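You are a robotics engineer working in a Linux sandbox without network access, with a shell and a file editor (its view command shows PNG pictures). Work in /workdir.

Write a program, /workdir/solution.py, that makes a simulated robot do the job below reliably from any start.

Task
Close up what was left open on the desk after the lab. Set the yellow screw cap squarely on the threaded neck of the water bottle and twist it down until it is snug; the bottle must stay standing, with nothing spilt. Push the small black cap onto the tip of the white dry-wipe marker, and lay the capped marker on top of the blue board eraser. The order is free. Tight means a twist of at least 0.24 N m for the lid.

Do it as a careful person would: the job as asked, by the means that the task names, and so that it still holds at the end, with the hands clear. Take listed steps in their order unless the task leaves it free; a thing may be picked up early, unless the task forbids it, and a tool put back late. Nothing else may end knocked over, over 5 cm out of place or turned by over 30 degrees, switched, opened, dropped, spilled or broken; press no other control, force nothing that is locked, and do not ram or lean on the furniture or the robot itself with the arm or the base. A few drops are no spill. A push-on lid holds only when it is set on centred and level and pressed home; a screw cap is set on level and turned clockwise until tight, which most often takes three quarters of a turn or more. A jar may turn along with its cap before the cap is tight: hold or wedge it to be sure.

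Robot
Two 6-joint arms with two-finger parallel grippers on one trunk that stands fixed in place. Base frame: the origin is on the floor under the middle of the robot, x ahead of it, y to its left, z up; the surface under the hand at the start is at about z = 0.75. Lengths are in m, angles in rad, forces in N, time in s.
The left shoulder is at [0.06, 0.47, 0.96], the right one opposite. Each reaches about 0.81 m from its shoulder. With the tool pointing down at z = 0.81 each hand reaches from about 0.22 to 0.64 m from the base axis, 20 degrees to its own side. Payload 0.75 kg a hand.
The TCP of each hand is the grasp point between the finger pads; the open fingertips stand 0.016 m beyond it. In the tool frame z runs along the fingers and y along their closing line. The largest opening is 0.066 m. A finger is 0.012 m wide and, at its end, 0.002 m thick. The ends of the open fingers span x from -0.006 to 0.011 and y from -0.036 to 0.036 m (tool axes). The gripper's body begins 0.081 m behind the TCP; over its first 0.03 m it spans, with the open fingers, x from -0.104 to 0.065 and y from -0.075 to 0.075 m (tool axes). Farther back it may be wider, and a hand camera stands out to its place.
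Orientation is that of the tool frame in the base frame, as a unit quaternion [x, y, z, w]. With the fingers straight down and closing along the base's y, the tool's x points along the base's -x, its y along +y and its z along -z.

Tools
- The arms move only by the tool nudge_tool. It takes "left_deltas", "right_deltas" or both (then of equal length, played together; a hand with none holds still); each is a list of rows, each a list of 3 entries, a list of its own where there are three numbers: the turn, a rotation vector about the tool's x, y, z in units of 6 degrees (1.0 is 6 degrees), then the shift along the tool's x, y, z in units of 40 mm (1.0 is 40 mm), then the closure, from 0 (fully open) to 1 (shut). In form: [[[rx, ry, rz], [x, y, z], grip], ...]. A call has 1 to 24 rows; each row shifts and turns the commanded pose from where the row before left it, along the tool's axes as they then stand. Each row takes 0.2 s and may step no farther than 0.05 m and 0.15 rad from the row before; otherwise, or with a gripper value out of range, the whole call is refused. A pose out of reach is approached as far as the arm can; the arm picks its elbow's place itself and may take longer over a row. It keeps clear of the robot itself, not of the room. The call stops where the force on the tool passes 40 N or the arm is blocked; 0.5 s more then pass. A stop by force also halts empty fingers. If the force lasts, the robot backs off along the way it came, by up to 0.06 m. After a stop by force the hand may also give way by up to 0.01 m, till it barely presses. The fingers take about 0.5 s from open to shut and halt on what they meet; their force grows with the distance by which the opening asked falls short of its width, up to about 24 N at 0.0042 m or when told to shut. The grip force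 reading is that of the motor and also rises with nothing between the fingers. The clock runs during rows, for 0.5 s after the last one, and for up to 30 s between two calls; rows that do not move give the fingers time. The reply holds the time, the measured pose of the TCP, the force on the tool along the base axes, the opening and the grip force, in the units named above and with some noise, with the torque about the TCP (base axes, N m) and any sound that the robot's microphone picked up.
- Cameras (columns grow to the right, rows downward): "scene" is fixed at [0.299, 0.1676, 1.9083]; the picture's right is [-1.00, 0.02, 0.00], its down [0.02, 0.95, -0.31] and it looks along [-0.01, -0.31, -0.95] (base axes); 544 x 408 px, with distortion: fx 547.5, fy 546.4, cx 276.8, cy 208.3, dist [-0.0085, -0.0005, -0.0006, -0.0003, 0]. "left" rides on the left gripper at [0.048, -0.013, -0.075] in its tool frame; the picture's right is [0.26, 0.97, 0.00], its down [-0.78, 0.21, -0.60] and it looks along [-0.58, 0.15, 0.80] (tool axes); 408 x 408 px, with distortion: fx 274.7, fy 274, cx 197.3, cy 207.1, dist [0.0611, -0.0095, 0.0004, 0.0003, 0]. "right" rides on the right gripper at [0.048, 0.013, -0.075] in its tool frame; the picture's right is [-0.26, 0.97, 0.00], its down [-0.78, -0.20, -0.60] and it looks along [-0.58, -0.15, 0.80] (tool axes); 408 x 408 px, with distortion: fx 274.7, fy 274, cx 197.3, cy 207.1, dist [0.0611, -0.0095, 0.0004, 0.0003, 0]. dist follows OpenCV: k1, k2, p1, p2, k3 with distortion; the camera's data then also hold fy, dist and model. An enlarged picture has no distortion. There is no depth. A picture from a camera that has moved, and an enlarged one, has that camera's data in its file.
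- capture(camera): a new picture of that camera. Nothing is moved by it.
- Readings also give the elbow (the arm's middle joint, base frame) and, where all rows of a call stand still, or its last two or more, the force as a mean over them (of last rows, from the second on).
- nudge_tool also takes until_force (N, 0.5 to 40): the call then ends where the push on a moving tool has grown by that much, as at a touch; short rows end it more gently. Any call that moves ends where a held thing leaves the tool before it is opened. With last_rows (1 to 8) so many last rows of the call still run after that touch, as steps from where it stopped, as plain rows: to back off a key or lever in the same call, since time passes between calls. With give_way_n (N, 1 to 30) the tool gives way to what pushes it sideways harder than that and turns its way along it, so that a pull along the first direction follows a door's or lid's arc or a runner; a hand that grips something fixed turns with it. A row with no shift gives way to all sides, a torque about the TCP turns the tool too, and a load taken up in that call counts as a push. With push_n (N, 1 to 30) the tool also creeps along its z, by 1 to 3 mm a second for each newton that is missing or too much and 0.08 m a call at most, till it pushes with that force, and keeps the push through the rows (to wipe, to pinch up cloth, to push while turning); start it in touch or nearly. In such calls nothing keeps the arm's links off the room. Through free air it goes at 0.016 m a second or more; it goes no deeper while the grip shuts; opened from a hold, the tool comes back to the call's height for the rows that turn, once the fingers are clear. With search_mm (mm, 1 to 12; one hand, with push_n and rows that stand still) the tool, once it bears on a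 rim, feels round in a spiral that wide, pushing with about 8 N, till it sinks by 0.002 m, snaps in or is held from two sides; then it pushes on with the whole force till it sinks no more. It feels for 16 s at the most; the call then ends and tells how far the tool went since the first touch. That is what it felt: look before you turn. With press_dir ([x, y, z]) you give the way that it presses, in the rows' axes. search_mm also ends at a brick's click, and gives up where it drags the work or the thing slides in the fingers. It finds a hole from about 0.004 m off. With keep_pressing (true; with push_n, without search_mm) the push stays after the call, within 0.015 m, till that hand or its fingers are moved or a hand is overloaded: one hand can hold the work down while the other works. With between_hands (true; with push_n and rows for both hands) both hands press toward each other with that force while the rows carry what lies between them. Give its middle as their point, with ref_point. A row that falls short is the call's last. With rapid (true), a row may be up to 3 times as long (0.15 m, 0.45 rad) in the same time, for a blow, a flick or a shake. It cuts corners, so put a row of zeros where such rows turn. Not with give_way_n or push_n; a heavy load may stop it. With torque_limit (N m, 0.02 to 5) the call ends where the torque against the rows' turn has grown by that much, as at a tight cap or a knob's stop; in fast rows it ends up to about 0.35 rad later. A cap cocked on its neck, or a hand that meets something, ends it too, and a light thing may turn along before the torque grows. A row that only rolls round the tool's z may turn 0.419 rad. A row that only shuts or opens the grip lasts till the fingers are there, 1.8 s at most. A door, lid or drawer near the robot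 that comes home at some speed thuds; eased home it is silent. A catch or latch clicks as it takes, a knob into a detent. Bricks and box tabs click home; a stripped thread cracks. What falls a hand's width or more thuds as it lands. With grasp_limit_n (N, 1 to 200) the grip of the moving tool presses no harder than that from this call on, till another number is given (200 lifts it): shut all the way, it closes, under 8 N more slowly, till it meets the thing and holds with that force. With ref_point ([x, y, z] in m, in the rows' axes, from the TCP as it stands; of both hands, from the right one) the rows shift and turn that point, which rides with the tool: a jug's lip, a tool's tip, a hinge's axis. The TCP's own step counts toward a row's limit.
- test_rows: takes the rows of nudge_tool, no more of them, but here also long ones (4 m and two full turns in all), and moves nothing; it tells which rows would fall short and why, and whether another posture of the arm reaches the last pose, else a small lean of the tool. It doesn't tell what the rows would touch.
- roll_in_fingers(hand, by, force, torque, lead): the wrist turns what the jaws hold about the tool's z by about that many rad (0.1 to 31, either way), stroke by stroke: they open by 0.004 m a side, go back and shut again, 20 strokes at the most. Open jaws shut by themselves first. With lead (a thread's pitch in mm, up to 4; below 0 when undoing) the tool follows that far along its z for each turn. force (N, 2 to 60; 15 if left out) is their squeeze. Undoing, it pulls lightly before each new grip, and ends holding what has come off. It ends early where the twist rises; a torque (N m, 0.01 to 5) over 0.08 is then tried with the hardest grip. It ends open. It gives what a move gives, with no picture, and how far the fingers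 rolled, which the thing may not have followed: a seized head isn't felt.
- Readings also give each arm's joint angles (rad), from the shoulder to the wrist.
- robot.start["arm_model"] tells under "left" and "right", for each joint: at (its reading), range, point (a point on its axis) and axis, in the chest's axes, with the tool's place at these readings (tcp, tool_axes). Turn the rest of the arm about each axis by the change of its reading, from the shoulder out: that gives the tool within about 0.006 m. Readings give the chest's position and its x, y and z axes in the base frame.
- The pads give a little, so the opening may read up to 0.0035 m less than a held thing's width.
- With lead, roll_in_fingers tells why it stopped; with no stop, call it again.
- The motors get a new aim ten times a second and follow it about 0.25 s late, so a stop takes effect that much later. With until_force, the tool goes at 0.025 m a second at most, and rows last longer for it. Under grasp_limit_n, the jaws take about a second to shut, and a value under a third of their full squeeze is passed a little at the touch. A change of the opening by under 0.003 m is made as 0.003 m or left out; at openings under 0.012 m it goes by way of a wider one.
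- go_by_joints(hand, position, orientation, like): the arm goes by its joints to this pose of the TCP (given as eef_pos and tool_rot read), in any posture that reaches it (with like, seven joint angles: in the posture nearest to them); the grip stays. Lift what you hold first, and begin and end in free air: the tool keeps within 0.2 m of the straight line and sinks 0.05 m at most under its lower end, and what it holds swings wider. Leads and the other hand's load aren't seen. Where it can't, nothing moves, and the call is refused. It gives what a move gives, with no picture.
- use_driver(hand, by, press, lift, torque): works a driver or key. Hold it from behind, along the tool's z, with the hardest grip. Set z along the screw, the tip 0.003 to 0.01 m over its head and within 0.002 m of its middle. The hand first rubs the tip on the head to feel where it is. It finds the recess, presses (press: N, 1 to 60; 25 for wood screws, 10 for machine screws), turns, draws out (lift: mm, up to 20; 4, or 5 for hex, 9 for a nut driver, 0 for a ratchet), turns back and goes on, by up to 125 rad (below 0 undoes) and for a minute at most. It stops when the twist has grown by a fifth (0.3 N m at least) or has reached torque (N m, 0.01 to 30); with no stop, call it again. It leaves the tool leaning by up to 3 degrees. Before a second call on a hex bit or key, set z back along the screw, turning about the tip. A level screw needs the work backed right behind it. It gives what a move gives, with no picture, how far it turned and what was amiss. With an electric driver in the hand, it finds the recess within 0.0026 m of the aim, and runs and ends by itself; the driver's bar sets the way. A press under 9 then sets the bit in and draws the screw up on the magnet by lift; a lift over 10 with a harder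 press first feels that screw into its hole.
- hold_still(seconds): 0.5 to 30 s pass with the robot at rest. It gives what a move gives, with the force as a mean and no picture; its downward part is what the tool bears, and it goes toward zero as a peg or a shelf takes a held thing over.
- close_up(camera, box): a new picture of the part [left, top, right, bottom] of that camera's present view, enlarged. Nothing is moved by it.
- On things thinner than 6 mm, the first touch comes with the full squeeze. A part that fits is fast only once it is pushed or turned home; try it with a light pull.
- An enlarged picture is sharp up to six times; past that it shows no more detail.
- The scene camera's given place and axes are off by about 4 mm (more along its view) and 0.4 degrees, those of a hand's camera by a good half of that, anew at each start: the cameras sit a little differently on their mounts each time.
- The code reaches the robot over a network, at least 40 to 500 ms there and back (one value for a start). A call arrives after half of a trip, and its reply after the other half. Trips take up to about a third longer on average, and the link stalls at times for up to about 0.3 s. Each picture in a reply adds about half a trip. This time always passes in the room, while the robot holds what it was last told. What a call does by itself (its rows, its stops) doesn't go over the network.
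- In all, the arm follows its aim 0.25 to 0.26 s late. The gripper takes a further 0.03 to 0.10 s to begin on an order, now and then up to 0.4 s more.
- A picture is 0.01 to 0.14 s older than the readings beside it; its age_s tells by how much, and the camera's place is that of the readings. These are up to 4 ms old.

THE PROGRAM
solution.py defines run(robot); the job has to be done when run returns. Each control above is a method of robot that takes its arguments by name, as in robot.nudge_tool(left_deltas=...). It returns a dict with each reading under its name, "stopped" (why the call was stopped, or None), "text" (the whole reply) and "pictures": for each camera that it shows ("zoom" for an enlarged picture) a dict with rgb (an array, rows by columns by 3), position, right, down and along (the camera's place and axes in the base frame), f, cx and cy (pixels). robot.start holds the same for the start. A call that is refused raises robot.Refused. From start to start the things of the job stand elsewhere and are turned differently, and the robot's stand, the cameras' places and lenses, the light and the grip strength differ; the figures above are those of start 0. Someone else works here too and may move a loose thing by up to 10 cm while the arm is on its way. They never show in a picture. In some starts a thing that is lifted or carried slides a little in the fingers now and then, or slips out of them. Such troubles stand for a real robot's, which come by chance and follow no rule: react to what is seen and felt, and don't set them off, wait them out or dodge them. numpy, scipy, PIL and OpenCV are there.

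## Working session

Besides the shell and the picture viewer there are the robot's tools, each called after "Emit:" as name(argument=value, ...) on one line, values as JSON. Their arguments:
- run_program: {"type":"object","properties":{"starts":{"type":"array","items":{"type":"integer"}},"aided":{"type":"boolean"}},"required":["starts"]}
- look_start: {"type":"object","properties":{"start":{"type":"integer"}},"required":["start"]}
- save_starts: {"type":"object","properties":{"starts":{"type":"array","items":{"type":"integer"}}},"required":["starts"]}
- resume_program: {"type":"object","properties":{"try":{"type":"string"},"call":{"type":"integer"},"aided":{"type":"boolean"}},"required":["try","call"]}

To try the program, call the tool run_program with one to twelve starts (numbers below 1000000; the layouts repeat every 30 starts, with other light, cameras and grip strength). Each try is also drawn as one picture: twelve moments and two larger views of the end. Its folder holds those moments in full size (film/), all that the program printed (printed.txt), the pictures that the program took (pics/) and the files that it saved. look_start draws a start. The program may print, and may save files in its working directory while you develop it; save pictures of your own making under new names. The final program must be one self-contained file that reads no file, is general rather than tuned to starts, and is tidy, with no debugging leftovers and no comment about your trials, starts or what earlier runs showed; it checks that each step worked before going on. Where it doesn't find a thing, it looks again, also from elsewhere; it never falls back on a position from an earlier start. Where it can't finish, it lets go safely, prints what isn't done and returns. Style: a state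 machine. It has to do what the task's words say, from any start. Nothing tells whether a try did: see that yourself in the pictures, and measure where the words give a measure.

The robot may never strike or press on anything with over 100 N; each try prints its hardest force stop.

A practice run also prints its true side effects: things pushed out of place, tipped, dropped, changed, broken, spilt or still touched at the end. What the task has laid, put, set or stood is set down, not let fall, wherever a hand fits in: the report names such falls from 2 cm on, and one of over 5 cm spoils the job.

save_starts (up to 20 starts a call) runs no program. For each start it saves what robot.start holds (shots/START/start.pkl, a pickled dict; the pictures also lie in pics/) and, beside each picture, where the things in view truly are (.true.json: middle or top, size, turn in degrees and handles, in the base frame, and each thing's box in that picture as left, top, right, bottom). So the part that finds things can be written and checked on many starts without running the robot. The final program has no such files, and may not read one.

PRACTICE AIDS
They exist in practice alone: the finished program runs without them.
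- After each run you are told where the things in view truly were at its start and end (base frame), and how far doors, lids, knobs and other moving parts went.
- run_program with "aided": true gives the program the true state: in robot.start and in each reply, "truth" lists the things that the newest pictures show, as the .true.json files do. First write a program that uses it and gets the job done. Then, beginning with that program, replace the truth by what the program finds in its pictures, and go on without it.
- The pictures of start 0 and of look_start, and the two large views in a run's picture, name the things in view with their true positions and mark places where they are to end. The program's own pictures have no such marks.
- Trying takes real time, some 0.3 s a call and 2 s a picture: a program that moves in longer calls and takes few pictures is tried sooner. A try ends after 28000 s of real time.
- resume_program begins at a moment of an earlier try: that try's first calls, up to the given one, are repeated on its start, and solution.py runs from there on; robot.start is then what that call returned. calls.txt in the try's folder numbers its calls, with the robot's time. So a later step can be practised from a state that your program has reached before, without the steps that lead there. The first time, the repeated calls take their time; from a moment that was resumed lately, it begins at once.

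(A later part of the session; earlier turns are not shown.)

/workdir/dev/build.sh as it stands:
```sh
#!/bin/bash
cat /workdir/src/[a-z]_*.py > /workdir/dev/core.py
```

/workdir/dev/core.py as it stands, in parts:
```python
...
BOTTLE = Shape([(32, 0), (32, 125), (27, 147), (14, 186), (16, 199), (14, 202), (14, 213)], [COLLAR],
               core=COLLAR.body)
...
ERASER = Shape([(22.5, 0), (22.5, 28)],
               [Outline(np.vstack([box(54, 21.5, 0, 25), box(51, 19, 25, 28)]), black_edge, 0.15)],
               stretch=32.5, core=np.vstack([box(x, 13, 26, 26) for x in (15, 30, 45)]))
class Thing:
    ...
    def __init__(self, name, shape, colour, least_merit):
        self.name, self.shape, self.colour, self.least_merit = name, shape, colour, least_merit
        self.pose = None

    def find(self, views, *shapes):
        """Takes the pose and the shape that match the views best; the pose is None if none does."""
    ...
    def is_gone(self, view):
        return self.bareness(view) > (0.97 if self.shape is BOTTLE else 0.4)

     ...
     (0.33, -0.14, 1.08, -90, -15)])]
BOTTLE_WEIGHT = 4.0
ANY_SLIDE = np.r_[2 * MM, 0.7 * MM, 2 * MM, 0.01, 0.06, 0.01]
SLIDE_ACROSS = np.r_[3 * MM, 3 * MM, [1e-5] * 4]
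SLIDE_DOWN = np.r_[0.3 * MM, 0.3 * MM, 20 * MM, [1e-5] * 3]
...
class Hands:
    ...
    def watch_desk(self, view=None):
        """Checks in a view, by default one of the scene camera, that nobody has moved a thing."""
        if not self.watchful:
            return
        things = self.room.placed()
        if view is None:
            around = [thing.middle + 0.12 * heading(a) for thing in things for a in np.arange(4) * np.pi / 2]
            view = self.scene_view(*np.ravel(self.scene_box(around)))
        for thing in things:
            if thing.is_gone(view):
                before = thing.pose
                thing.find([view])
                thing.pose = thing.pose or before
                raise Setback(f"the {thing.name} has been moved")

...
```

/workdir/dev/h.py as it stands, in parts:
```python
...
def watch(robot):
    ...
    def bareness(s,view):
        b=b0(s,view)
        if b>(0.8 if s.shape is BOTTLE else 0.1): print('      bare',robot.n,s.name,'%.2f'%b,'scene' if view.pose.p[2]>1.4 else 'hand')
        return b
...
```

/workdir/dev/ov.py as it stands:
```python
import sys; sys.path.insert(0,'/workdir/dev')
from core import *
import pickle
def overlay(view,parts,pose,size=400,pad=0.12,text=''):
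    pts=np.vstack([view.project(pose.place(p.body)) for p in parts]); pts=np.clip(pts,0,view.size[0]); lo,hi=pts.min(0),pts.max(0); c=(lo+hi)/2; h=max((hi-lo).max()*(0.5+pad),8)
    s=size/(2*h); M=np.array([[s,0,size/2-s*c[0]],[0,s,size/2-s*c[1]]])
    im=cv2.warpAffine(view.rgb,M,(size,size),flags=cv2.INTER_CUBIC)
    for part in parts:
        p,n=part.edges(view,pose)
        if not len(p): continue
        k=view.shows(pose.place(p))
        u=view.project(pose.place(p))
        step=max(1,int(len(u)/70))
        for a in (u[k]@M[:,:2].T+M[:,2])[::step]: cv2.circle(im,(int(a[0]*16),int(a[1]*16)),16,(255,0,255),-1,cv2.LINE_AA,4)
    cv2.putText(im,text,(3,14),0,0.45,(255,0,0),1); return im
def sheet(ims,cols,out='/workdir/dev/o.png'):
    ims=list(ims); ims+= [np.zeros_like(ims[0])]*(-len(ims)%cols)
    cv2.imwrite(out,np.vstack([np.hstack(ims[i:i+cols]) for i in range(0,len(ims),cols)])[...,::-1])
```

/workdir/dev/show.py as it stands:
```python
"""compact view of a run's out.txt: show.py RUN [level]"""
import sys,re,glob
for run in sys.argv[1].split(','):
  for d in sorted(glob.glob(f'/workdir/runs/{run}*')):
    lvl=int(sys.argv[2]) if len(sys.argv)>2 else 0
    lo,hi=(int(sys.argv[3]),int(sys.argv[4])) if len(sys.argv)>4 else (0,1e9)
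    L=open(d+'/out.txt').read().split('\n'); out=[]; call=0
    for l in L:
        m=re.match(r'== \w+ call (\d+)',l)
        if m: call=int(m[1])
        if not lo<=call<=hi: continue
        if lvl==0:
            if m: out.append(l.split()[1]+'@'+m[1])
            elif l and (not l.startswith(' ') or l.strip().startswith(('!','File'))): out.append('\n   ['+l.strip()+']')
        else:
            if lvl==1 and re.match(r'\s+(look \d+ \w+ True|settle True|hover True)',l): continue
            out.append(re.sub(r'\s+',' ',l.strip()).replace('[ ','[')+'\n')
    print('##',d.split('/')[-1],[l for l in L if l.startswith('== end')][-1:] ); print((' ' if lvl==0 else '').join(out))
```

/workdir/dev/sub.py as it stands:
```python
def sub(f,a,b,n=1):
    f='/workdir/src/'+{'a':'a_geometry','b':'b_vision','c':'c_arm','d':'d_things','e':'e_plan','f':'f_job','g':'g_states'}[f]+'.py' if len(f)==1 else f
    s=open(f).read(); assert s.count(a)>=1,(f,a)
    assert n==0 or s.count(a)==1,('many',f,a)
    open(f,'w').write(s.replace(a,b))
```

Emit:
run_program(starts=[0,6,21,14,2,3], aided=true)

```text
start 0: the program ran to its end; ended at 855 s after 384 calls; force stops 0; side effects: none; picture: runs/028_start0/film.png
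truly, at the start (base frame, m): dry-wipe marker middle [0.541, -0.073, 0.758], turned -45.0 degrees; board eraser middle [0.289, -0.225, 0.764], turned 99.0 degrees; water bottle middle [0.316, -0.365, 0.856], turned -38.0 degrees; microphone mute key middle [0.264, -0.539, 0.925], slid to -0.0 (shut 0.0, open 0.002); microphone head middle [0.264, -0.539, 0.87], turned to -0.0 degrees (shut 0.0, open 35.0); lid middle [0.241, -0.311, 0.756], turned -45.0 degrees
truly, at the end (base frame, m): dry-wipe marker middle [0.514, -0.193, 0.811], turned 56.0 degrees; board eraser middle [0.289, -0.225, 0.764], turned 99.0 degrees; water bottle middle [0.316, -0.365, 0.856], turned -38.0 degrees; marker cap middle [0.514, -0.194, 0.868], turned -120.0 degrees; top left desk drawer middle [0.503, -0.165, 0.614], slid to 0.0 (shut 0.0, open 0.4); kit leaflet middle [0.386, -0.442, 0.751], its own corners [[0.296, -0.453, 0.75], [0.366, -0.531, 0.751], [0.476, -0.432, 0.75], [0.406, -0.354, 0.75]], 100% lying open; pen middle [0.534, -0.488, 0.765], turned -42.0 degrees; mobile phone middle [0.55, -0.479, 0.755], turned -45.0 degrees; sticky note leaf middle [0.719, -0.449, 0.839], its own corners [[0.729, -0.409, 0.817], [0.678, -0.46, 0.817], [0.702, -0.484, 0.866], [0.753, -0.433, 0.866]], 61% lying open; sticky note middle [0.728, -0.459, 0.866], turned -45.0 degrees; lid middle [0.241, -0.311, 0.756], turned -45.0 degrees; open bead bag middle [0.825, -0.328, 0.759]; microphone head middle [0.264, -0.539, 0.87], turned to -0.0 degrees (shut 0.0, open 35.0)
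truly, parts that move: microphone mute key slides from 0 (shut) to 2 (open) mm: -0 at the start, -0 to -0 on the way, -0 at the end; microphone head turns from 0 (shut) to 35 (open) degrees: -0 at the start, -0 to -0 on the way, -0 at the end; monitor screen turns from 0 (shut) to 15 (open) degrees: -0 at the start, -0 to -0 on the way, -0 at the end; phone home key slides from 0 (shut) to 2 (open) mm: -0 at the start, -0 to -0 on the way, -0 at the end; top right desk drawer slides from 0 (shut) to 400 (open) mm: 0 at the start, 0 to 0 on the way, 0 at the end; top left desk drawer slides from 0 (shut) to 400 (open) mm: 0 at the start, 0 to 0 on the way, 0 at the end; blue car rear right wheel turns from 0 (shut) to 360 (open) degrees: 2.1 at the start, 2.1 to 2.1 on the way, 2.1 at the end; middle left desk drawer slides from 0 (shut) to 400 (open) mm: 0 at the start, 0 to 0 on the way, 0 at the end

start 6: the program ran to its end; ended at 764 s after 393 calls; force stops 0; side effects: none; picture: runs/028_start6/film.png
truly, at the start (base frame, m): dry-wipe marker middle [0.541, -0.073, 0.758], turned -45.0 degrees; board eraser middle [0.462, -0.257, 0.764], turned -30.0 degrees; water bottle middle [0.366, -0.3, 0.856], turned -138.0 degrees; microphone mute key middle [0.264, -0.54, 0.925], slid to -0.0 (shut 0.0, open 0.002); microphone head middle [0.264, -0.54, 0.87], turned to -0.0 degrees (shut 0.0, open 35.0); monitor screen middle [0.565, -0.657, 1.033], turned to -0.0 degrees (shut 0.0, open 15.0); kit leaflet middle [0.386, -0.443, 0.751], its own corners [[0.296, -0.453, 0.75], [0.366, -0.531, 0.751], [0.476, -0.432, 0.75], [0.406, -0.354, 0.75]], 100% lying open; phone home key middle [0.503, -0.433, 0.761], slid to -0.0 (shut 0.0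, open 0.002); desk microphone middle [0.264, -0.54, 0.8], turned -45.0 degrees; microphone cord middle [0.398, -0.617, 0.781]; pen middle [0.534, -0.489, 0.765], turned -42.0 degrees; lid middle [0.24, -0.311, 0.756], turned -45.0 degrees; mobile phone middle [0.55, -0.479, 0.755], turned -45.0 degrees; white bottle cap middle [0.301, -0.654, 0.76], turned -45.0 degrees; paper scrap middle [0.38, -0.663, 0.751], its own corners [[0.349, -0.644, 0.751], [0.374, -0.698, 0.751], [0.41, -0.681, 0.751], [0.385, -0.627, 0.75]], 100% lying open; sticky note middle [0.728, -0.459, 0.866], turned -45.0 degrees
truly, at the end (base frame, m): dry-wipe marker middle [0.461, -0.147, 0.811], turned -110.0 degrees; board eraser middle [0.462, -0.257, 0.764], turned -30.0 degrees; water bottle middle [0.366, -0.3, 0.856], turned -138.0 degrees; marker cap middle [0.46, -0.148, 0.867], turned -122.0 degrees; top left desk drawer middle [0.503, -0.165, 0.614], slid to 0.0 (shut 0.0, open 0.4); lid middle [0.24, -0.311, 0.756], turned -45.0 degrees; kit leaflet middle [0.386, -0.443, 0.751], its own corners [[0.296, -0.453, 0.75], [0.366, -0.531, 0.751], [0.476, -0.432, 0.75], [0.406, -0.354, 0.75]], 100% lying open; pen middle [0.534, -0.489, 0.765], turned -42.0 degrees; mobile phone middle [0.55, -0.479, 0.755], turned -45.0 degrees; sticky note leaf middle [0.718, -0.45, 0.839], its own corners [[0.729, -0.409, 0.817], [0.678, -0.46, 0.817], [0.702, -0.484, 0.866], [0.753, -0.433, 0.866]], 61% lying open; sticky note middle [0.728, -0.459, 0.866], turned -45.0 degrees; open bead bag middle [0.825, -0.328, 0.759]; microphone head middle [0.264, -0.54, 0.87], turned to -0.0 degrees (shut 0.0, open 35.0)
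truly, parts that move: microphone mute key slides from 0 (shut) to 2 (open) mm: -0 at the start, -0 to -0 on the way, -0 at the end; microphone head turns from 0 (shut) to 35 (open) degrees: -0 at the start, -0 to -0 on the way, -0 at the end; monitor screen turns from 0 (shut) to 15 (open) degrees: -0 at the start, -0 to -0 on the way, -0 at the end; phone home key slides from 0 (shut) to 2 (open) mm: -0 at the start, -0 to -0 on the way, -0 at the end; top left desk drawer slides from 0 (shut) to 400 (open) mm: 0 at the start, 0 to 0 on the way, 0 at the end; blue car rear right wheel turns from 0 (shut) to 360 (open) degrees: 2.1 at the start, 2.1 to 2.1 on the way, 2.1 at the end; middle left desk drawer slides from 0 (shut) to 400 (open) mm: 0 at the start, 0 to 0 on the way, 0 at the end

start 21: the program ran to its end; ended at 696 s after 375 calls; force stops 0; side effects: none; picture: runs/028_start21/film.png
truly, at the start (base frame, m): dry-wipe marker middle [0.541, -0.073, 0.758], turned -45.0 degrees; board eraser middle [0.223, -0.2, 0.764], turned 89.0 degrees; water bottle middle [0.426, -0.293, 0.856], turned 1.0 degrees; microphone mute key middle [0.264, -0.54, 0.925], slid to -0.0 (shut 0.0, open 0.002); microphone head middle [0.264, -0.54, 0.87], turned to -0.0 degrees (shut 0.0, open 35.0); monitor screen middle [0.565, -0.657, 1.033], turned to -0.0 degrees (shut 0.0, open 15.0); desk microphone middle [0.264, -0.54, 0.8], turned -45.0 degrees; kit leaflet middle [0.386, -0.443, 0.751], its own corners [[0.296, -0.453, 0.75], [0.366, -0.531, 0.751], [0.476, -0.432, 0.75], [0.406, -0.354, 0.75]], 100% lying open; microphone cord middle [0.398, -0.617, 0.781]; lid middle [0.24, -0.311, 0.756], turned -45.0 degrees; phone home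 key middle [0.503, -0.433, 0.761], slid to -0.0 (shut 0.0, open 0.002); white bottle cap middle [0.301, -0.654, 0.76], turned -45.0 degrees; pen middle [0.534, -0.489, 0.765], turned -42.0 degrees; paper scrap middle [0.38, -0.663, 0.751], its own corners [[0.349, -0.644, 0.751], [0.374, -0.698, 0.751], [0.41, -0.681, 0.751], [0.385, -0.627, 0.75]], 100% lying open; blue toy car middle [0.172, -0.649, 0.762], turned -146.0 degrees; mobile phone middle [0.55, -0.479, 0.755], turned -45.0 degrees
truly, at the end (base frame, m): dry-wipe marker middle [0.493, -0.169, 0.811], turned -108.0 degrees; board eraser middle [0.223, -0.2, 0.764], turned 89.0 degrees; water bottle middle [0.426, -0.293, 0.856], turned 1.0 degrees; marker cap middle [0.492, -0.17, 0.868], turned -119.0 degrees; top left desk drawer middle [0.503, -0.165, 0.614], slid to 0.0 (shut 0.0, open 0.4); lid middle [0.24, -0.311, 0.756], turned -45.0 degrees; kit leaflet middle [0.386, -0.443, 0.751], its own corners [[0.296, -0.453, 0.75], [0.366, -0.531, 0.751], [0.476, -0.432, 0.75], [0.406, -0.354, 0.75]], 100% lying open; pen middle [0.534, -0.489, 0.765], turned -42.0 degrees; mobile phone middle [0.55, -0.479, 0.755], turned -45.0 degrees; sticky note leaf middle [0.718, -0.45, 0.839], its own corners [[0.729, -0.409, 0.817], [0.678, -0.46, 0.817], [0.702, -0.484, 0.866], [0.753, -0.433, 0.866]], 61% lying open; sticky note middle [0.728, -0.459, 0.866], turned -45.0 degrees; open bead bag middle [0.825, -0.328, 0.759]; microphone mute key middle [0.264, -0.54, 0.925], slid to -0.0 (shut 0.0, open 0.002); microphone head middle [0.264, -0.54, 0.87], turned to -0.0 degrees (shut 0.0, open 35.0)
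truly, parts that move: microphone mute key slides from 0 (shut) to 2 (open) mm: -0 at the start, -0 to -0 on the way, -0 at the end; microphone head turns from 0 (shut) to 35 (open) degrees: -0 at the start, -0 to -0 on the way, -0 at the end; monitor screen turns from 0 (shut) to 15 (open) degrees: -0 at the start, -0 to -0 on the way, -0 at the end; phone home key slides from 0 (shut) to 2 (open) mm: -0 at the start, -0 to -0 on the way, -0 at the end; top left desk drawer slides from 0 (shut) to 400 (open) mm: 0 at the start, 0 to 0 on the way, 0 at the end; blue car rear right wheel turns from 0 (shut) to 360 (open) degrees: 2.1 at the start, 2.1 to 2.1 on the way, 2.1 at the end; middle left desk drawer slides from 0 (shut) to 400 (open) mm: 0 at the start, 0 to 0 on the way, 0 at the end

start 14: the program ran to its end; ended at 824 s after 364 calls; force stops 0; side effects: none; picture: runs/028_start14/film.png
truly, at the start (base frame, m): dry-wipe marker middle [0.541, -0.073, 0.758], turned -45.0 degrees; board eraser middle [0.267, -0.196, 0.764], turned 3.0 degrees; water bottle middle [0.458, -0.33, 0.856], turned -97.0 degrees; microphone head middle [0.264, -0.54, 0.87], turned to -0.0 degrees (shut 0.0, open 35.0); monitor screen middle [0.565, -0.657, 1.033], turned to -0.0 degrees (shut 0.0, open 15.0); desk microphone middle [0.264, -0.54, 0.8], turned -45.0 degrees; kit leaflet middle [0.386, -0.443, 0.751], its own corners [[0.296, -0.453, 0.75], [0.366, -0.531, 0.751], [0.476, -0.432, 0.75], [0.406, -0.354, 0.75]], 100% lying open; microphone cord middle [0.398, -0.617, 0.781]; phone home key middle [0.503, -0.433, 0.761], slid to -0.0 (shut 0.0, open 0.002); pen middle [0.534, -0.489, 0.765], turned -42.0 degrees; white bottle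 cap middle [0.301, -0.654, 0.76], turned -45.0 degrees; lid middle [0.24, -0.311, 0.756], turned -45.0 degrees; mobile phone middle [0.55, -0.479, 0.755], turned -45.0 degrees; paper scrap middle [0.38, -0.663, 0.751], its own corners [[0.349, -0.644, 0.751], [0.374, -0.698, 0.751], [0.41, -0.681, 0.751], [0.385, -0.627, 0.75]], 100% lying open
truly, at the end (base frame, m): dry-wipe marker middle [0.499, -0.195, 0.811], turned -64.0 degrees; board eraser middle [0.267, -0.196, 0.764], turned 3.0 degrees; water bottle middle [0.458, -0.33, 0.856], turned -97.0 degrees; lid middle [0.24, -0.311, 0.756], turned -45.0 degrees; kit leaflet middle [0.386, -0.443, 0.751], its own corners [[0.296, -0.453, 0.75], [0.366, -0.531, 0.751], [0.476, -0.432, 0.75], [0.406, -0.354, 0.75]], 100% lying open; marker cap middle [0.499, -0.196, 0.868], turned -120.0 degrees; microphone head middle [0.264, -0.54, 0.87], turned to -0.0 degrees (shut 0.0, open 35.0); desk microphone middle [0.264, -0.54, 0.8], turned -45.0 degrees; top left desk drawer middle [0.503, -0.165, 0.614], slid to 0.0 (shut 0.0, open 0.4); pen middle [0.534, -0.489, 0.765], turned -42.0 degrees; blue car rear right wheel middle [0.185, -0.628, 0.756], turned to 2.1 degrees (shut 0.0, open 360.0); mobile phone middle [0.55, -0.479, 0.755], turned -45.0 degrees; microphone cord middle [0.398, -0.617, 0.781]; blue toy car middle [0.172, -0.649, 0.762], turned -146.0 degrees; white bottle cap middle [0.301, -0.654, 0.76], turned -45.0 degrees; paper scrap middle [0.38, -0.663, 0.751], its own corners [[0.349, -0.644, 0.751], [0.374, -0.698, 0.751], [0.41, -0.681, 0.751], [0.385, -0.627, 0.75]], 100% lying open
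truly, parts that move: microphone head turns from 0 (shut) to 35 (open) degrees: -0 at the start, -0 to -0 on the way, -0 at the end; monitor screen turns from 0 (shut) to 15 (open) degrees: -0 at the start, -0 to -0 on the way, -0 at the end; phone home key slides from 0 (shut) to 2 (open) mm: -0 at the start, -0 to -0 on the way, -0 at the end; top left desk drawer slides from 0 (shut) to 400 (open) mm: 0 at the start, 0 to 0 on the way, 0 at the end; blue car rear right wheel turns from 0 (shut) to 360 (open) degrees: 2.1 at the start, 2.1 to 2.1 on the way, 2.1 at the end; middle left desk drawer slides from 0 (shut) to 400 (open) mm: 0 at the start, 0 to 0 on the way, 0 at the end; microphone mute key slides from 0 (shut) to 2 (open) mm: -0 at the start, -0 to -0 on the way, -0 at the end

start 2: the program ran to its end; ended at 635 s after 343 calls; force stops 0; side effects: none; picture: runs/028_start2/film.png
truly, at the start (base frame, m): dry-wipe marker middle [0.541, -0.073, 0.758], turned -45.0 degrees; board eraser middle [0.462, -0.255, 0.764], turned -98.0 degrees; water bottle middle [0.318, -0.365, 0.856], turned 115.0 degrees; microphone mute key middle [0.264, -0.54, 0.925], slid to -0.0 (shut 0.0, open 0.002); microphone head middle [0.264, -0.54, 0.87], turned to -0.0 degrees (shut 0.0, open 35.0); lid middle [0.24, -0.311, 0.756], turned -45.0 degrees; monitor screen middle [0.565, -0.657, 1.033], turned to -0.0 degrees (shut 0.0, open 15.0); kit leaflet middle [0.386, -0.443, 0.751], its own corners [[0.296, -0.453, 0.75], [0.366, -0.531, 0.751], [0.476, -0.432, 0.75], [0.406, -0.354, 0.75]], 100% lying open; desk microphone middle [0.264, -0.54, 0.8], turned -45.0 degrees
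truly, at the end (base frame, m): dry-wipe marker middle [0.321, -0.226, 0.811], turned -139.0 degrees; board eraser middle [0.462, -0.255, 0.764], turned -98.0 degrees; water bottle middle [0.318, -0.365, 0.856], turned 115.0 degrees; marker cap middle [0.321, -0.227, 0.868], turned -107.0 degrees; lid middle [0.24, -0.311, 0.756], turned -45.0 degrees; kit leaflet middle [0.386, -0.443, 0.751], its own corners [[0.296, -0.453, 0.75], [0.366, -0.531, 0.751], [0.476, -0.432, 0.75], [0.406, -0.354, 0.75]], 100% lying open; microphone mute key middle [0.264, -0.54, 0.925], slid to -0.0 (shut 0.0, open 0.002); microphone head middle [0.264, -0.54, 0.87], turned to -0.0 degrees (shut 0.0, open 35.0); phone home key middle [0.503, -0.433, 0.761], slid to -0.0 (shut 0.0, open 0.002); desk microphone middle [0.264, -0.54, 0.8], turned -45.0 degrees; pen middle [0.534, -0.489, 0.765], turned -42.0 degrees; top left desk drawer middle [0.503, -0.165, 0.614], slid to 0.0 (shut 0.0, open 0.4); mobile phone middle [0.55, -0.479, 0.755], turned -45.0 degrees; microphone cord middle [0.398, -0.617, 0.781]
truly, parts that move: microphone mute key slides from 0 (shut) to 2 (open) mm: -0 at the start, -0 to -0 on the way, -0 at the end; microphone head turns from 0 (shut) to 35 (open) degrees: -0 at the start, -0 to -0 on the way, -0 at the end; monitor screen turns from 0 (shut) to 15 (open) degrees: -0 at the start, -0 to -0 on the way, -0 at the end; phone home key slides from 0 (shut) to 2 (open) mm: -0 at the start, -0 to -0 on the way, -0 at the end; top left desk drawer slides from 0 (shut) to 400 (open) mm: 0 at the start, 0 to 0 on the way, 0 at the end; blue car rear right wheel turns from 0 (shut) to 360 (open) degrees: 2.1 at the start, 2.1 to 2.1 on the way, 2.1 at the end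; middle left desk drawer slides from 0 (shut) to 400 (open) mm: 0 at the start, 0 to 0 on the way, 0 at the end

start 3: the program ran to its end; ended at 684 s after 369 calls; force stops 0; side effects: none; picture: runs/028_start3/film.png
truly, at the start (base frame, m): dry-wipe marker middle [0.541, -0.073, 0.758], turned -45.0 degrees; board eraser middle [0.385, -0.257, 0.764], turned 37.0 degrees; water bottle middle [0.289, -0.38, 0.856], turned -81.0 degrees; microphone mute key middle [0.264, -0.54, 0.925], slid to -0.0 (shut 0.0, open 0.002); microphone head middle [0.264, -0.54, 0.87], turned to -0.0 degrees (shut 0.0, open 35.0); lid middle [0.24, -0.311, 0.756], turned -45.0 degrees; kit leaflet middle [0.386, -0.443, 0.751], its own corners [[0.296, -0.453, 0.75], [0.366, -0.531, 0.751], [0.476, -0.432, 0.75], [0.406, -0.354, 0.75]], 100% lying open; desk microphone middle [0.264, -0.54, 0.8], turned -45.0 degrees; monitor screen middle [0.565, -0.657, 1.033], turned to -0.0 degrees (shut 0.0, open 15.0); phone home key middle [0.503, -0.433, 0.761], slid to -0.0 (shut 0.0, open 0.002); microphone cord middle [0.398, -0.617, 0.781]; marker cap middle [0.383, -0.128, 0.767], turned -45.0 degrees; pen middle [0.534, -0.489, 0.765], turned -42.0 degrees; white bottle cap middle [0.301, -0.654, 0.76], turned -45.0 degrees; mobile phone middle [0.55, -0.479, 0.755], turned -45.0 degrees
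truly, at the end (base frame, m): dry-wipe marker middle [0.554, -0.304, 0.811], turned -123.0 degrees; board eraser middle [0.385, -0.257, 0.764], turned 37.0 degrees; water bottle middle [0.289, -0.38, 0.856], turned -81.0 degrees; marker cap middle [0.554, -0.305, 0.868], turned -128.0 degrees; phone home key middle [0.503, -0.433, 0.761], slid to -0.0 (shut 0.0, open 0.002); white bead middle [0.622, -0.43, 0.753], turned 115.0 degrees; sticky note leaf middle [0.718, -0.45, 0.839], its own corners [[0.729, -0.409, 0.817], [0.678, -0.46, 0.817], [0.702, -0.484, 0.866], [0.753, -0.433, 0.866]], 61% lying open; sticky note middle [0.728, -0.459, 0.866], turned -45.0 degrees; pen middle [0.534, -0.489, 0.765], turned -42.0 degrees; mobile phone middle [0.55, -0.479, 0.755], turned -45.0 degrees; white bead middle [0.67, -0.484, 0.753], turned -125.0 degrees; kit leaflet middle [0.386, -0.443, 0.751], its own corners [[0.296, -0.453, 0.75], [0.366, -0.531, 0.751], [0.476, -0.432, 0.75], [0.406, -0.354, 0.75]], 100% lying open; open bead bag middle [0.825, -0.328, 0.759]; top left desk drawer middle [0.503, -0.165, 0.614], slid to 0.0 (shut 0.0, open 0.4); lid middle [0.24, -0.311, 0.756], turned -45.0 degrees; monitor screen middle [0.565, -0.657, 1.033], turned to -0.0 degrees (shut 0.0, open 15.0)
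truly, parts that move: microphone mute key slides from 0 (shut) to 2 (open) mm: -0 at the start, -0 to -0 on the way, -0 at the end; microphone head turns from 0 (shut) to 35 (open) degrees: -0 at the start, -0 to -0 on the way, -0 at the end; monitor screen turns from 0 (shut) to 15 (open) degrees: -0 at the start, -0 to -0 on the way, -0 at the end; phone home key slides from 0 (shut) to 2 (open) mm: -0 at the start, -0 to -0 on the way, -0 at the end; top left desk drawer slides from 0 (shut) to 400 (open) mm: 0 at the start, 0 to 0 on the way, 0 at the end; blue car rear right wheel turns from 0 (shut) to 360 (open) degrees: 2.1 at the start, 2.1 to 2.1 on the way, 2.1 at the end; middle left desk drawer slides from 0 (shut) to 400 (open) mm: 0 at the start, 0 to 0 on the way, 0 at the end
```

```bash
cd /workdir; python dev/show.py 028 0 | cut -c1-220 | head -60; grep -h bare runs/028_*/out.txt | awk '{print $3,$4,$5,$6}' | sort | uniq -c | sort -rn | head -30
```

```text
## 028_start0 ['== end call 384 t 853.4 real 1049']
start@0 survey@8 lay_down@22 stand_up@54 set_cap_on@89 press_cap@142 
   [press_cap: the marker has been moved] recover@143 survey@143 press_cap@155 
   [press_cap: the marker has been moved] recover@160 survey@160 press_cap@171 
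   [press_cap: the marker has been moved] recover@176 survey@176 press_cap@187 
   [press_cap: the marker has been moved] recover@192 survey@192 press_cap@203 
   [press_cap: the marker has been moved] recover@208 survey@208 press_cap@219 
   [press_cap: the marker has been moved] recover@224 survey@224 press_cap@235 
   [press_cap: the marker has been moved] recover@240 survey@240 press_cap@251 
   [press_cap: the marker has been moved] recover@256 survey@256 press_cap@267 
   [press_cap: the marker has been moved] recover@272 survey@272 press_cap@283 
   [press_cap: the marker has been moved] recover@288 survey@288 press_cap@299 
   [press_cap: the marker has been moved] recover@304 survey@304 press_cap@315 
   [press_cap: the marker has been moved] recover@320 survey@320 press_cap@331 
   [press_cap: the marker has been moved] recover@336 survey@336 press_cap@347 
   [press_cap: the marker has been moved] recover@352 survey@352 press_cap@363 
   [press_cap: the marker has been moved] recover@368 survey@368 press_cap@379 
   [press_cap: the marker has been moved] recover@384 end@384
## 028_start14 ['== end call 364 t 822.7 real 1028']
start@0 survey@6 lay_down@20 stand_up@67 
   [stand_up: the marker has been moved] recover@100 survey@100 set_cap_on@115 press_cap@155 
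   [press_cap: the marker has been moved] recover@156 survey@156 press_cap@168 
   [press_cap: the marker has been moved] recover@171 survey@171 press_cap@182 
   [press_cap: the marker has been moved] recover@185 survey@185 press_cap@196 
   [press_cap: the marker has been moved] recover@199 survey@199 press_cap@210 
   [press_cap: the marker has been moved] recover@213 survey@213 press_cap@224 
   [press_cap: the marker has been moved] recover@227 survey@227 press_cap@238 
   [press_cap: the marker has been moved] recover@241 survey@241 press_cap@252 
   [press_cap: the marker has been moved] recover@255 survey@255 press_cap@266 
   [press_cap: the marker has been moved] recover@269 survey@269 press_cap@280 
   [press_cap: the marker has been moved] recover@283 survey@283 press_cap@294 
   [press_cap: the marker has been moved] recover@297 survey@297 press_cap@308 
   [press_cap: the marker has been moved] recover@311 survey@311 press_cap@322 
   [press_cap: the marker has been moved] recover@325 survey@325 press_cap@336 
   [press_cap: the marker has been moved] recover@339 survey@339 press_cap@350 
   [press_cap: the marker has been moved] recover@353 survey@353 end@364
## 028_start2 ['== end call 343 t 635.1 real 852']
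start@0 survey@8 lay_down@22 stand_up@65 set_cap_on@103 press_cap@146 
   [press_cap: the marker has been moved] recover@147 survey@147 press_cap@159 
   [press_cap: the marker has been moved] recover@161 survey@161 press_cap@172 
   [press_cap: the marker has been moved] recover@174 survey@174 press_cap@185 
   [press_cap: the marker has been moved] recover@187 survey@187 press_cap@198 
   [press_cap: the marker has been moved] recover@200 survey@200 press_cap@211 
   [press_cap: the marker has been moved] recover@213 survey@213 press_cap@224 
   [press_cap: the marker has been moved] recover@226 survey@226 press_cap@237 
   [press_cap: the marker has been moved] recover@239 survey@239 press_cap@250 
   [press_cap: the marker has been moved] recover@252 survey@252 press_cap@263 
   [press_cap: the marker has been moved] recover@265 survey@265 press_cap@276 
   [press_cap: the marker has been moved] recover@278 survey@278 press_cap@289 
   [press_cap: the marker has been moved] recover@291 survey@291 press_cap@302 
   [press_cap: the marker has been moved] recover@304 survey@304 press_cap@315 
   [press_cap: the marker has been moved] recover@317 survey@317 press_cap@328 
   [press_cap: the marker has been moved] recover@330 survey@330 press_cap@341 
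   [press_cap: the marker has been moved] recover@343 end@343
## 028_start21 ['== end call 375 t 696.0 real 886']
start@0 survey@6 lay_down@20 stand_up@55 set_cap_on@85 press_cap@133 
   [press_cap: the marker has been moved] recover@134 survey@134 press_cap@146 
   [press_cap: the marker has been moved] recover@151 survey@151 press_cap@162 
   [press_cap: the marker has been moved] recover@167 survey@167 press_cap@178 
   [press_cap: the marker has been moved] recover@183 survey@183 press_cap@194 
     32 marker 0.58 hand 
     17 marker 0.50 hand 
     16 marker 0.67 hand 
     15 marker 0.42 hand 
     10 marker 0.50 scene 
      6 marker 0.17 hand 
      3 marker 0.58 scene 
      2 marker 0.67 scene 
      1 marker 0.75 hand 
      1 marker 0.33 hand 
      1 marker 0.25 scene 
      1 marker 0.25 hand 
      1 marker 0.17 scene 
```

```bash
cd /workdir/dev; python - <<'E'
from sub import sub
sub('d','''(0.97 if self.shape is BOTTLE else 0.4)''','''(0.4 if self.shape is ERASER else 0.97)''')
sub('d','''        self.pose = None

    def find''','''        self.pose, self.alarms = None, 0

    def find''')
sub('f','''            if thing.is_gone(view):
                before = thing.pose
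''','''            if thing.alarms < MOST_ALARMS and thing.is_gone(view):
                before, thing.alarms = thing.pose, thing.alarms + 1
''')
sub('f','''BOTTLE_WEIGHT = 4.0
''','''BOTTLE_WEIGHT = 4.0
MOST_ALARMS = 2
''')
sub('h.py',"if b>(0.8 if s.shape is BOTTLE else 0.1)","if b>(0.1 if s.shape is ERASER else 0.7)")
E
bash build.sh
```

```text
(no output)
```

Emit:
run_program(starts=[0,14], aided=true)

```text
start 0: the program ran to its end; ended at 730 s after 495 calls; force stops 0; side effects: none; picture: runs/029_start0/film.png
truly, at the start (base frame, m): dry-wipe marker middle [0.541, -0.073, 0.758], turned -45.0 degrees; board eraser middle [0.289, -0.225, 0.764], turned 99.0 degrees; water bottle middle [0.316, -0.365, 0.856], turned -38.0 degrees; microphone mute key middle [0.264, -0.539, 0.925], slid to -0.0 (shut 0.0, open 0.002); microphone head middle [0.264, -0.539, 0.87], turned to -0.0 degrees (shut 0.0, open 35.0); lid middle [0.241, -0.311, 0.756], turned -45.0 degrees
truly, at the end (base frame, m): dry-wipe marker middle [0.286, -0.218, 0.787], turned 9.0 degrees; board eraser middle [0.289, -0.226, 0.764], turned 99.0 degrees; water bottle middle [0.319, -0.367, 0.856], turned -39.0 degrees; lid middle [0.319, -0.367, 0.96], turned 60.0 degrees; microphone mute key middle [0.264, -0.539, 0.925], slid to -0.0 (shut 0.0, open 0.002); microphone head middle [0.264, -0.539, 0.87], turned to -0.0 degrees (shut 0.0, open 35.0); marker cap middle [0.277, -0.163, 0.788], turned -171.0 degrees; kit leaflet middle [0.386, -0.442, 0.751], its own corners [[0.296, -0.453, 0.75], [0.366, -0.531, 0.751], [0.476, -0.432, 0.75], [0.406, -0.354, 0.75]], 100% lying open; desk microphone middle [0.264, -0.539, 0.8], turned -45.0 degrees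; phone home key middle [0.504, -0.433, 0.761], slid to -0.0 (shut 0.0, open 0.002); monitor screen middle [0.565, -0.657, 1.033], turned to -0.0 degrees (shut 0.0, open 15.0)
truly, parts that move: microphone mute key slides from 0 (shut) to 2 (open) mm: -0 at the start, -0 to -0 on the way, -0 at the end; microphone head turns from 0 (shut) to 35 (open) degrees: -0 at the start, -0 to -0 on the way, -0 at the end; monitor screen turns from 0 (shut) to 15 (open) degrees: -0 at the start, -0 to -0 on the way, -0 at the end; phone home key slides from 0 (shut) to 2 (open) mm: -0 at the start, -0 to -0 on the way, -0 at the end; top right desk drawer slides from 0 (shut) to 400 (open) mm: 0 at the start, 0 to 0 on the way, 0 at the end; top left desk drawer slides from 0 (shut) to 400 (open) mm: 0 at the start, 0 to 0 on the way, 0 at the end; blue car rear right wheel turns from 0 (shut) to 360 (open) degrees: 2.1 at the start, 2.1 to 2.1 on the way, 2.1 at the end; middle left desk drawer slides from 0 (shut) to 400 (open) mm: 0 at the start, 0 to 0 on the way, 0 at the end

start 14: the program ran to its end; ended at 755 s after 523 calls; force stops 0; side effects: none; picture: runs/029_start14/film.png
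truly, at the start (base frame, m): dry-wipe marker middle [0.541, -0.073, 0.758], turned -45.0 degrees; board eraser middle [0.267, -0.196, 0.764], turned 3.0 degrees; water bottle middle [0.458, -0.33, 0.856], turned -97.0 degrees; microphone head middle [0.264, -0.54, 0.87], turned to -0.0 degrees (shut 0.0, open 35.0); monitor screen middle [0.565, -0.657, 1.033], turned to -0.0 degrees (shut 0.0, open 15.0); desk microphone middle [0.264, -0.54, 0.8], turned -45.0 degrees; kit leaflet middle [0.386, -0.443, 0.751], its own corners [[0.296, -0.453, 0.75], [0.366, -0.531, 0.751], [0.476, -0.432, 0.75], [0.406, -0.354, 0.75]], 100% lying open; microphone cord middle [0.398, -0.617, 0.781]; phone home key middle [0.503, -0.433, 0.761], slid to -0.0 (shut 0.0, open 0.002); pen middle [0.534, -0.489, 0.765], turned -42.0 degrees; white bottle cap middle [0.301, -0.654, 0.76], turned -45.0 degrees; lid middle [0.24, -0.311, 0.756], turned -45.0 degrees; mobile phone middle [0.55, -0.479, 0.755], turned -45.0 degrees; paper scrap middle [0.38, -0.663, 0.751], its own corners [[0.349, -0.644, 0.751], [0.374, -0.698, 0.751], [0.41, -0.681, 0.751], [0.385, -0.627, 0.75]], 100% lying open
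truly, at the end (base frame, m): dry-wipe marker middle [0.277, -0.195, 0.787], turned -83.0 degrees; board eraser middle [0.267, -0.196, 0.764], turned 3.0 degrees; water bottle middle [0.455, -0.334, 0.856], turned -104.0 degrees; lid middle [0.455, -0.334, 0.96], turned 63.0 degrees; microphone mute key middle [0.264, -0.54, 0.925], slid to -0.0 (shut 0.0, open 0.002); microphone head middle [0.264, -0.54, 0.87], turned to -0.0 degrees (shut 0.0, open 35.0); marker cap middle [0.332, -0.193, 0.787], turned -86.0 degrees; kit leaflet middle [0.386, -0.443, 0.751], its own corners [[0.296, -0.453, 0.75], [0.366, -0.531, 0.751], [0.476, -0.432, 0.75], [0.406, -0.354, 0.75]], 100% lying open; desk microphone middle [0.264, -0.54, 0.8], turned -45.0 degrees; phone home key middle [0.503, -0.433, 0.761], slid to -0.0 (shut 0.0, open 0.002)
truly, parts that move: microphone head turns from 0 (shut) to 35 (open) degrees: -0 at the start, -0 to -0 on the way, -0 at the end; monitor screen turns from 0 (shut) to 15 (open) degrees: -0 at the start, -0 to -0 on the way, -0 at the end; phone home key slides from 0 (shut) to 2 (open) mm: -0 at the start, -0 to -0 on the way, -0 at the end; top left desk drawer slides from 0 (shut) to 400 (open) mm: 0 at the start, 0 to 0 on the way, 0 at the end; blue car rear right wheel turns from 0 (shut) to 360 (open) degrees: 2.1 at the start, 2.1 to 2.1 on the way, 2.1 at the end; middle left desk drawer slides from 0 (shut) to 400 (open) mm: 0 at the start, 0 to 0 on the way, 0 at the end; microphone mute key slides from 0 (shut) to 2 (open) mm: -0 at the start, -0 to -0 on the way, -0 at the end
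```

```bash
cd /workdir; python dev/show.py 029 0 | cut -c1-220 | head -60; grep -h bare runs/029_*/out.txt | awk '{print $3,$4,$5,$6}' | sort | uniq -c | sort -rn | head -30
```

```text
## 029_start0 ['== end call 495 t 729.4 real 978']
start@0 survey@8 lay_down@22 stand_up@57 set_cap_on@87 press_cap@119 
   [! 131 None ['heard: snap']] lay_on_eraser@137 
   [lay_on_eraser: the marker is not where it was] recover@173 survey@173 shift_bottle@185 steady_bottle@288 set_lid_on@312 screw_lid@368 shift_bottle@411 survey@485 finish@494 end@495
## 029_start14 ['== end call 523 t 755.0 real 977']
start@0 survey@6 lay_down@20 stand_up@58 set_cap_on@98 press_cap@142 
   [! 155 None ['heard: snap']] lay_on_eraser@161 shift_bottle@199 
   [shift_bottle: the bottle slides in the fingers] recover@218 survey@239 shift_bottle@251 steady_bottle@325 set_lid_on@350 screw_lid@396 shift_bottle@439 survey@513 finish@522 end@523
      2 eraser 0.17 hand 
      1 eraser 0.25 hand 
```

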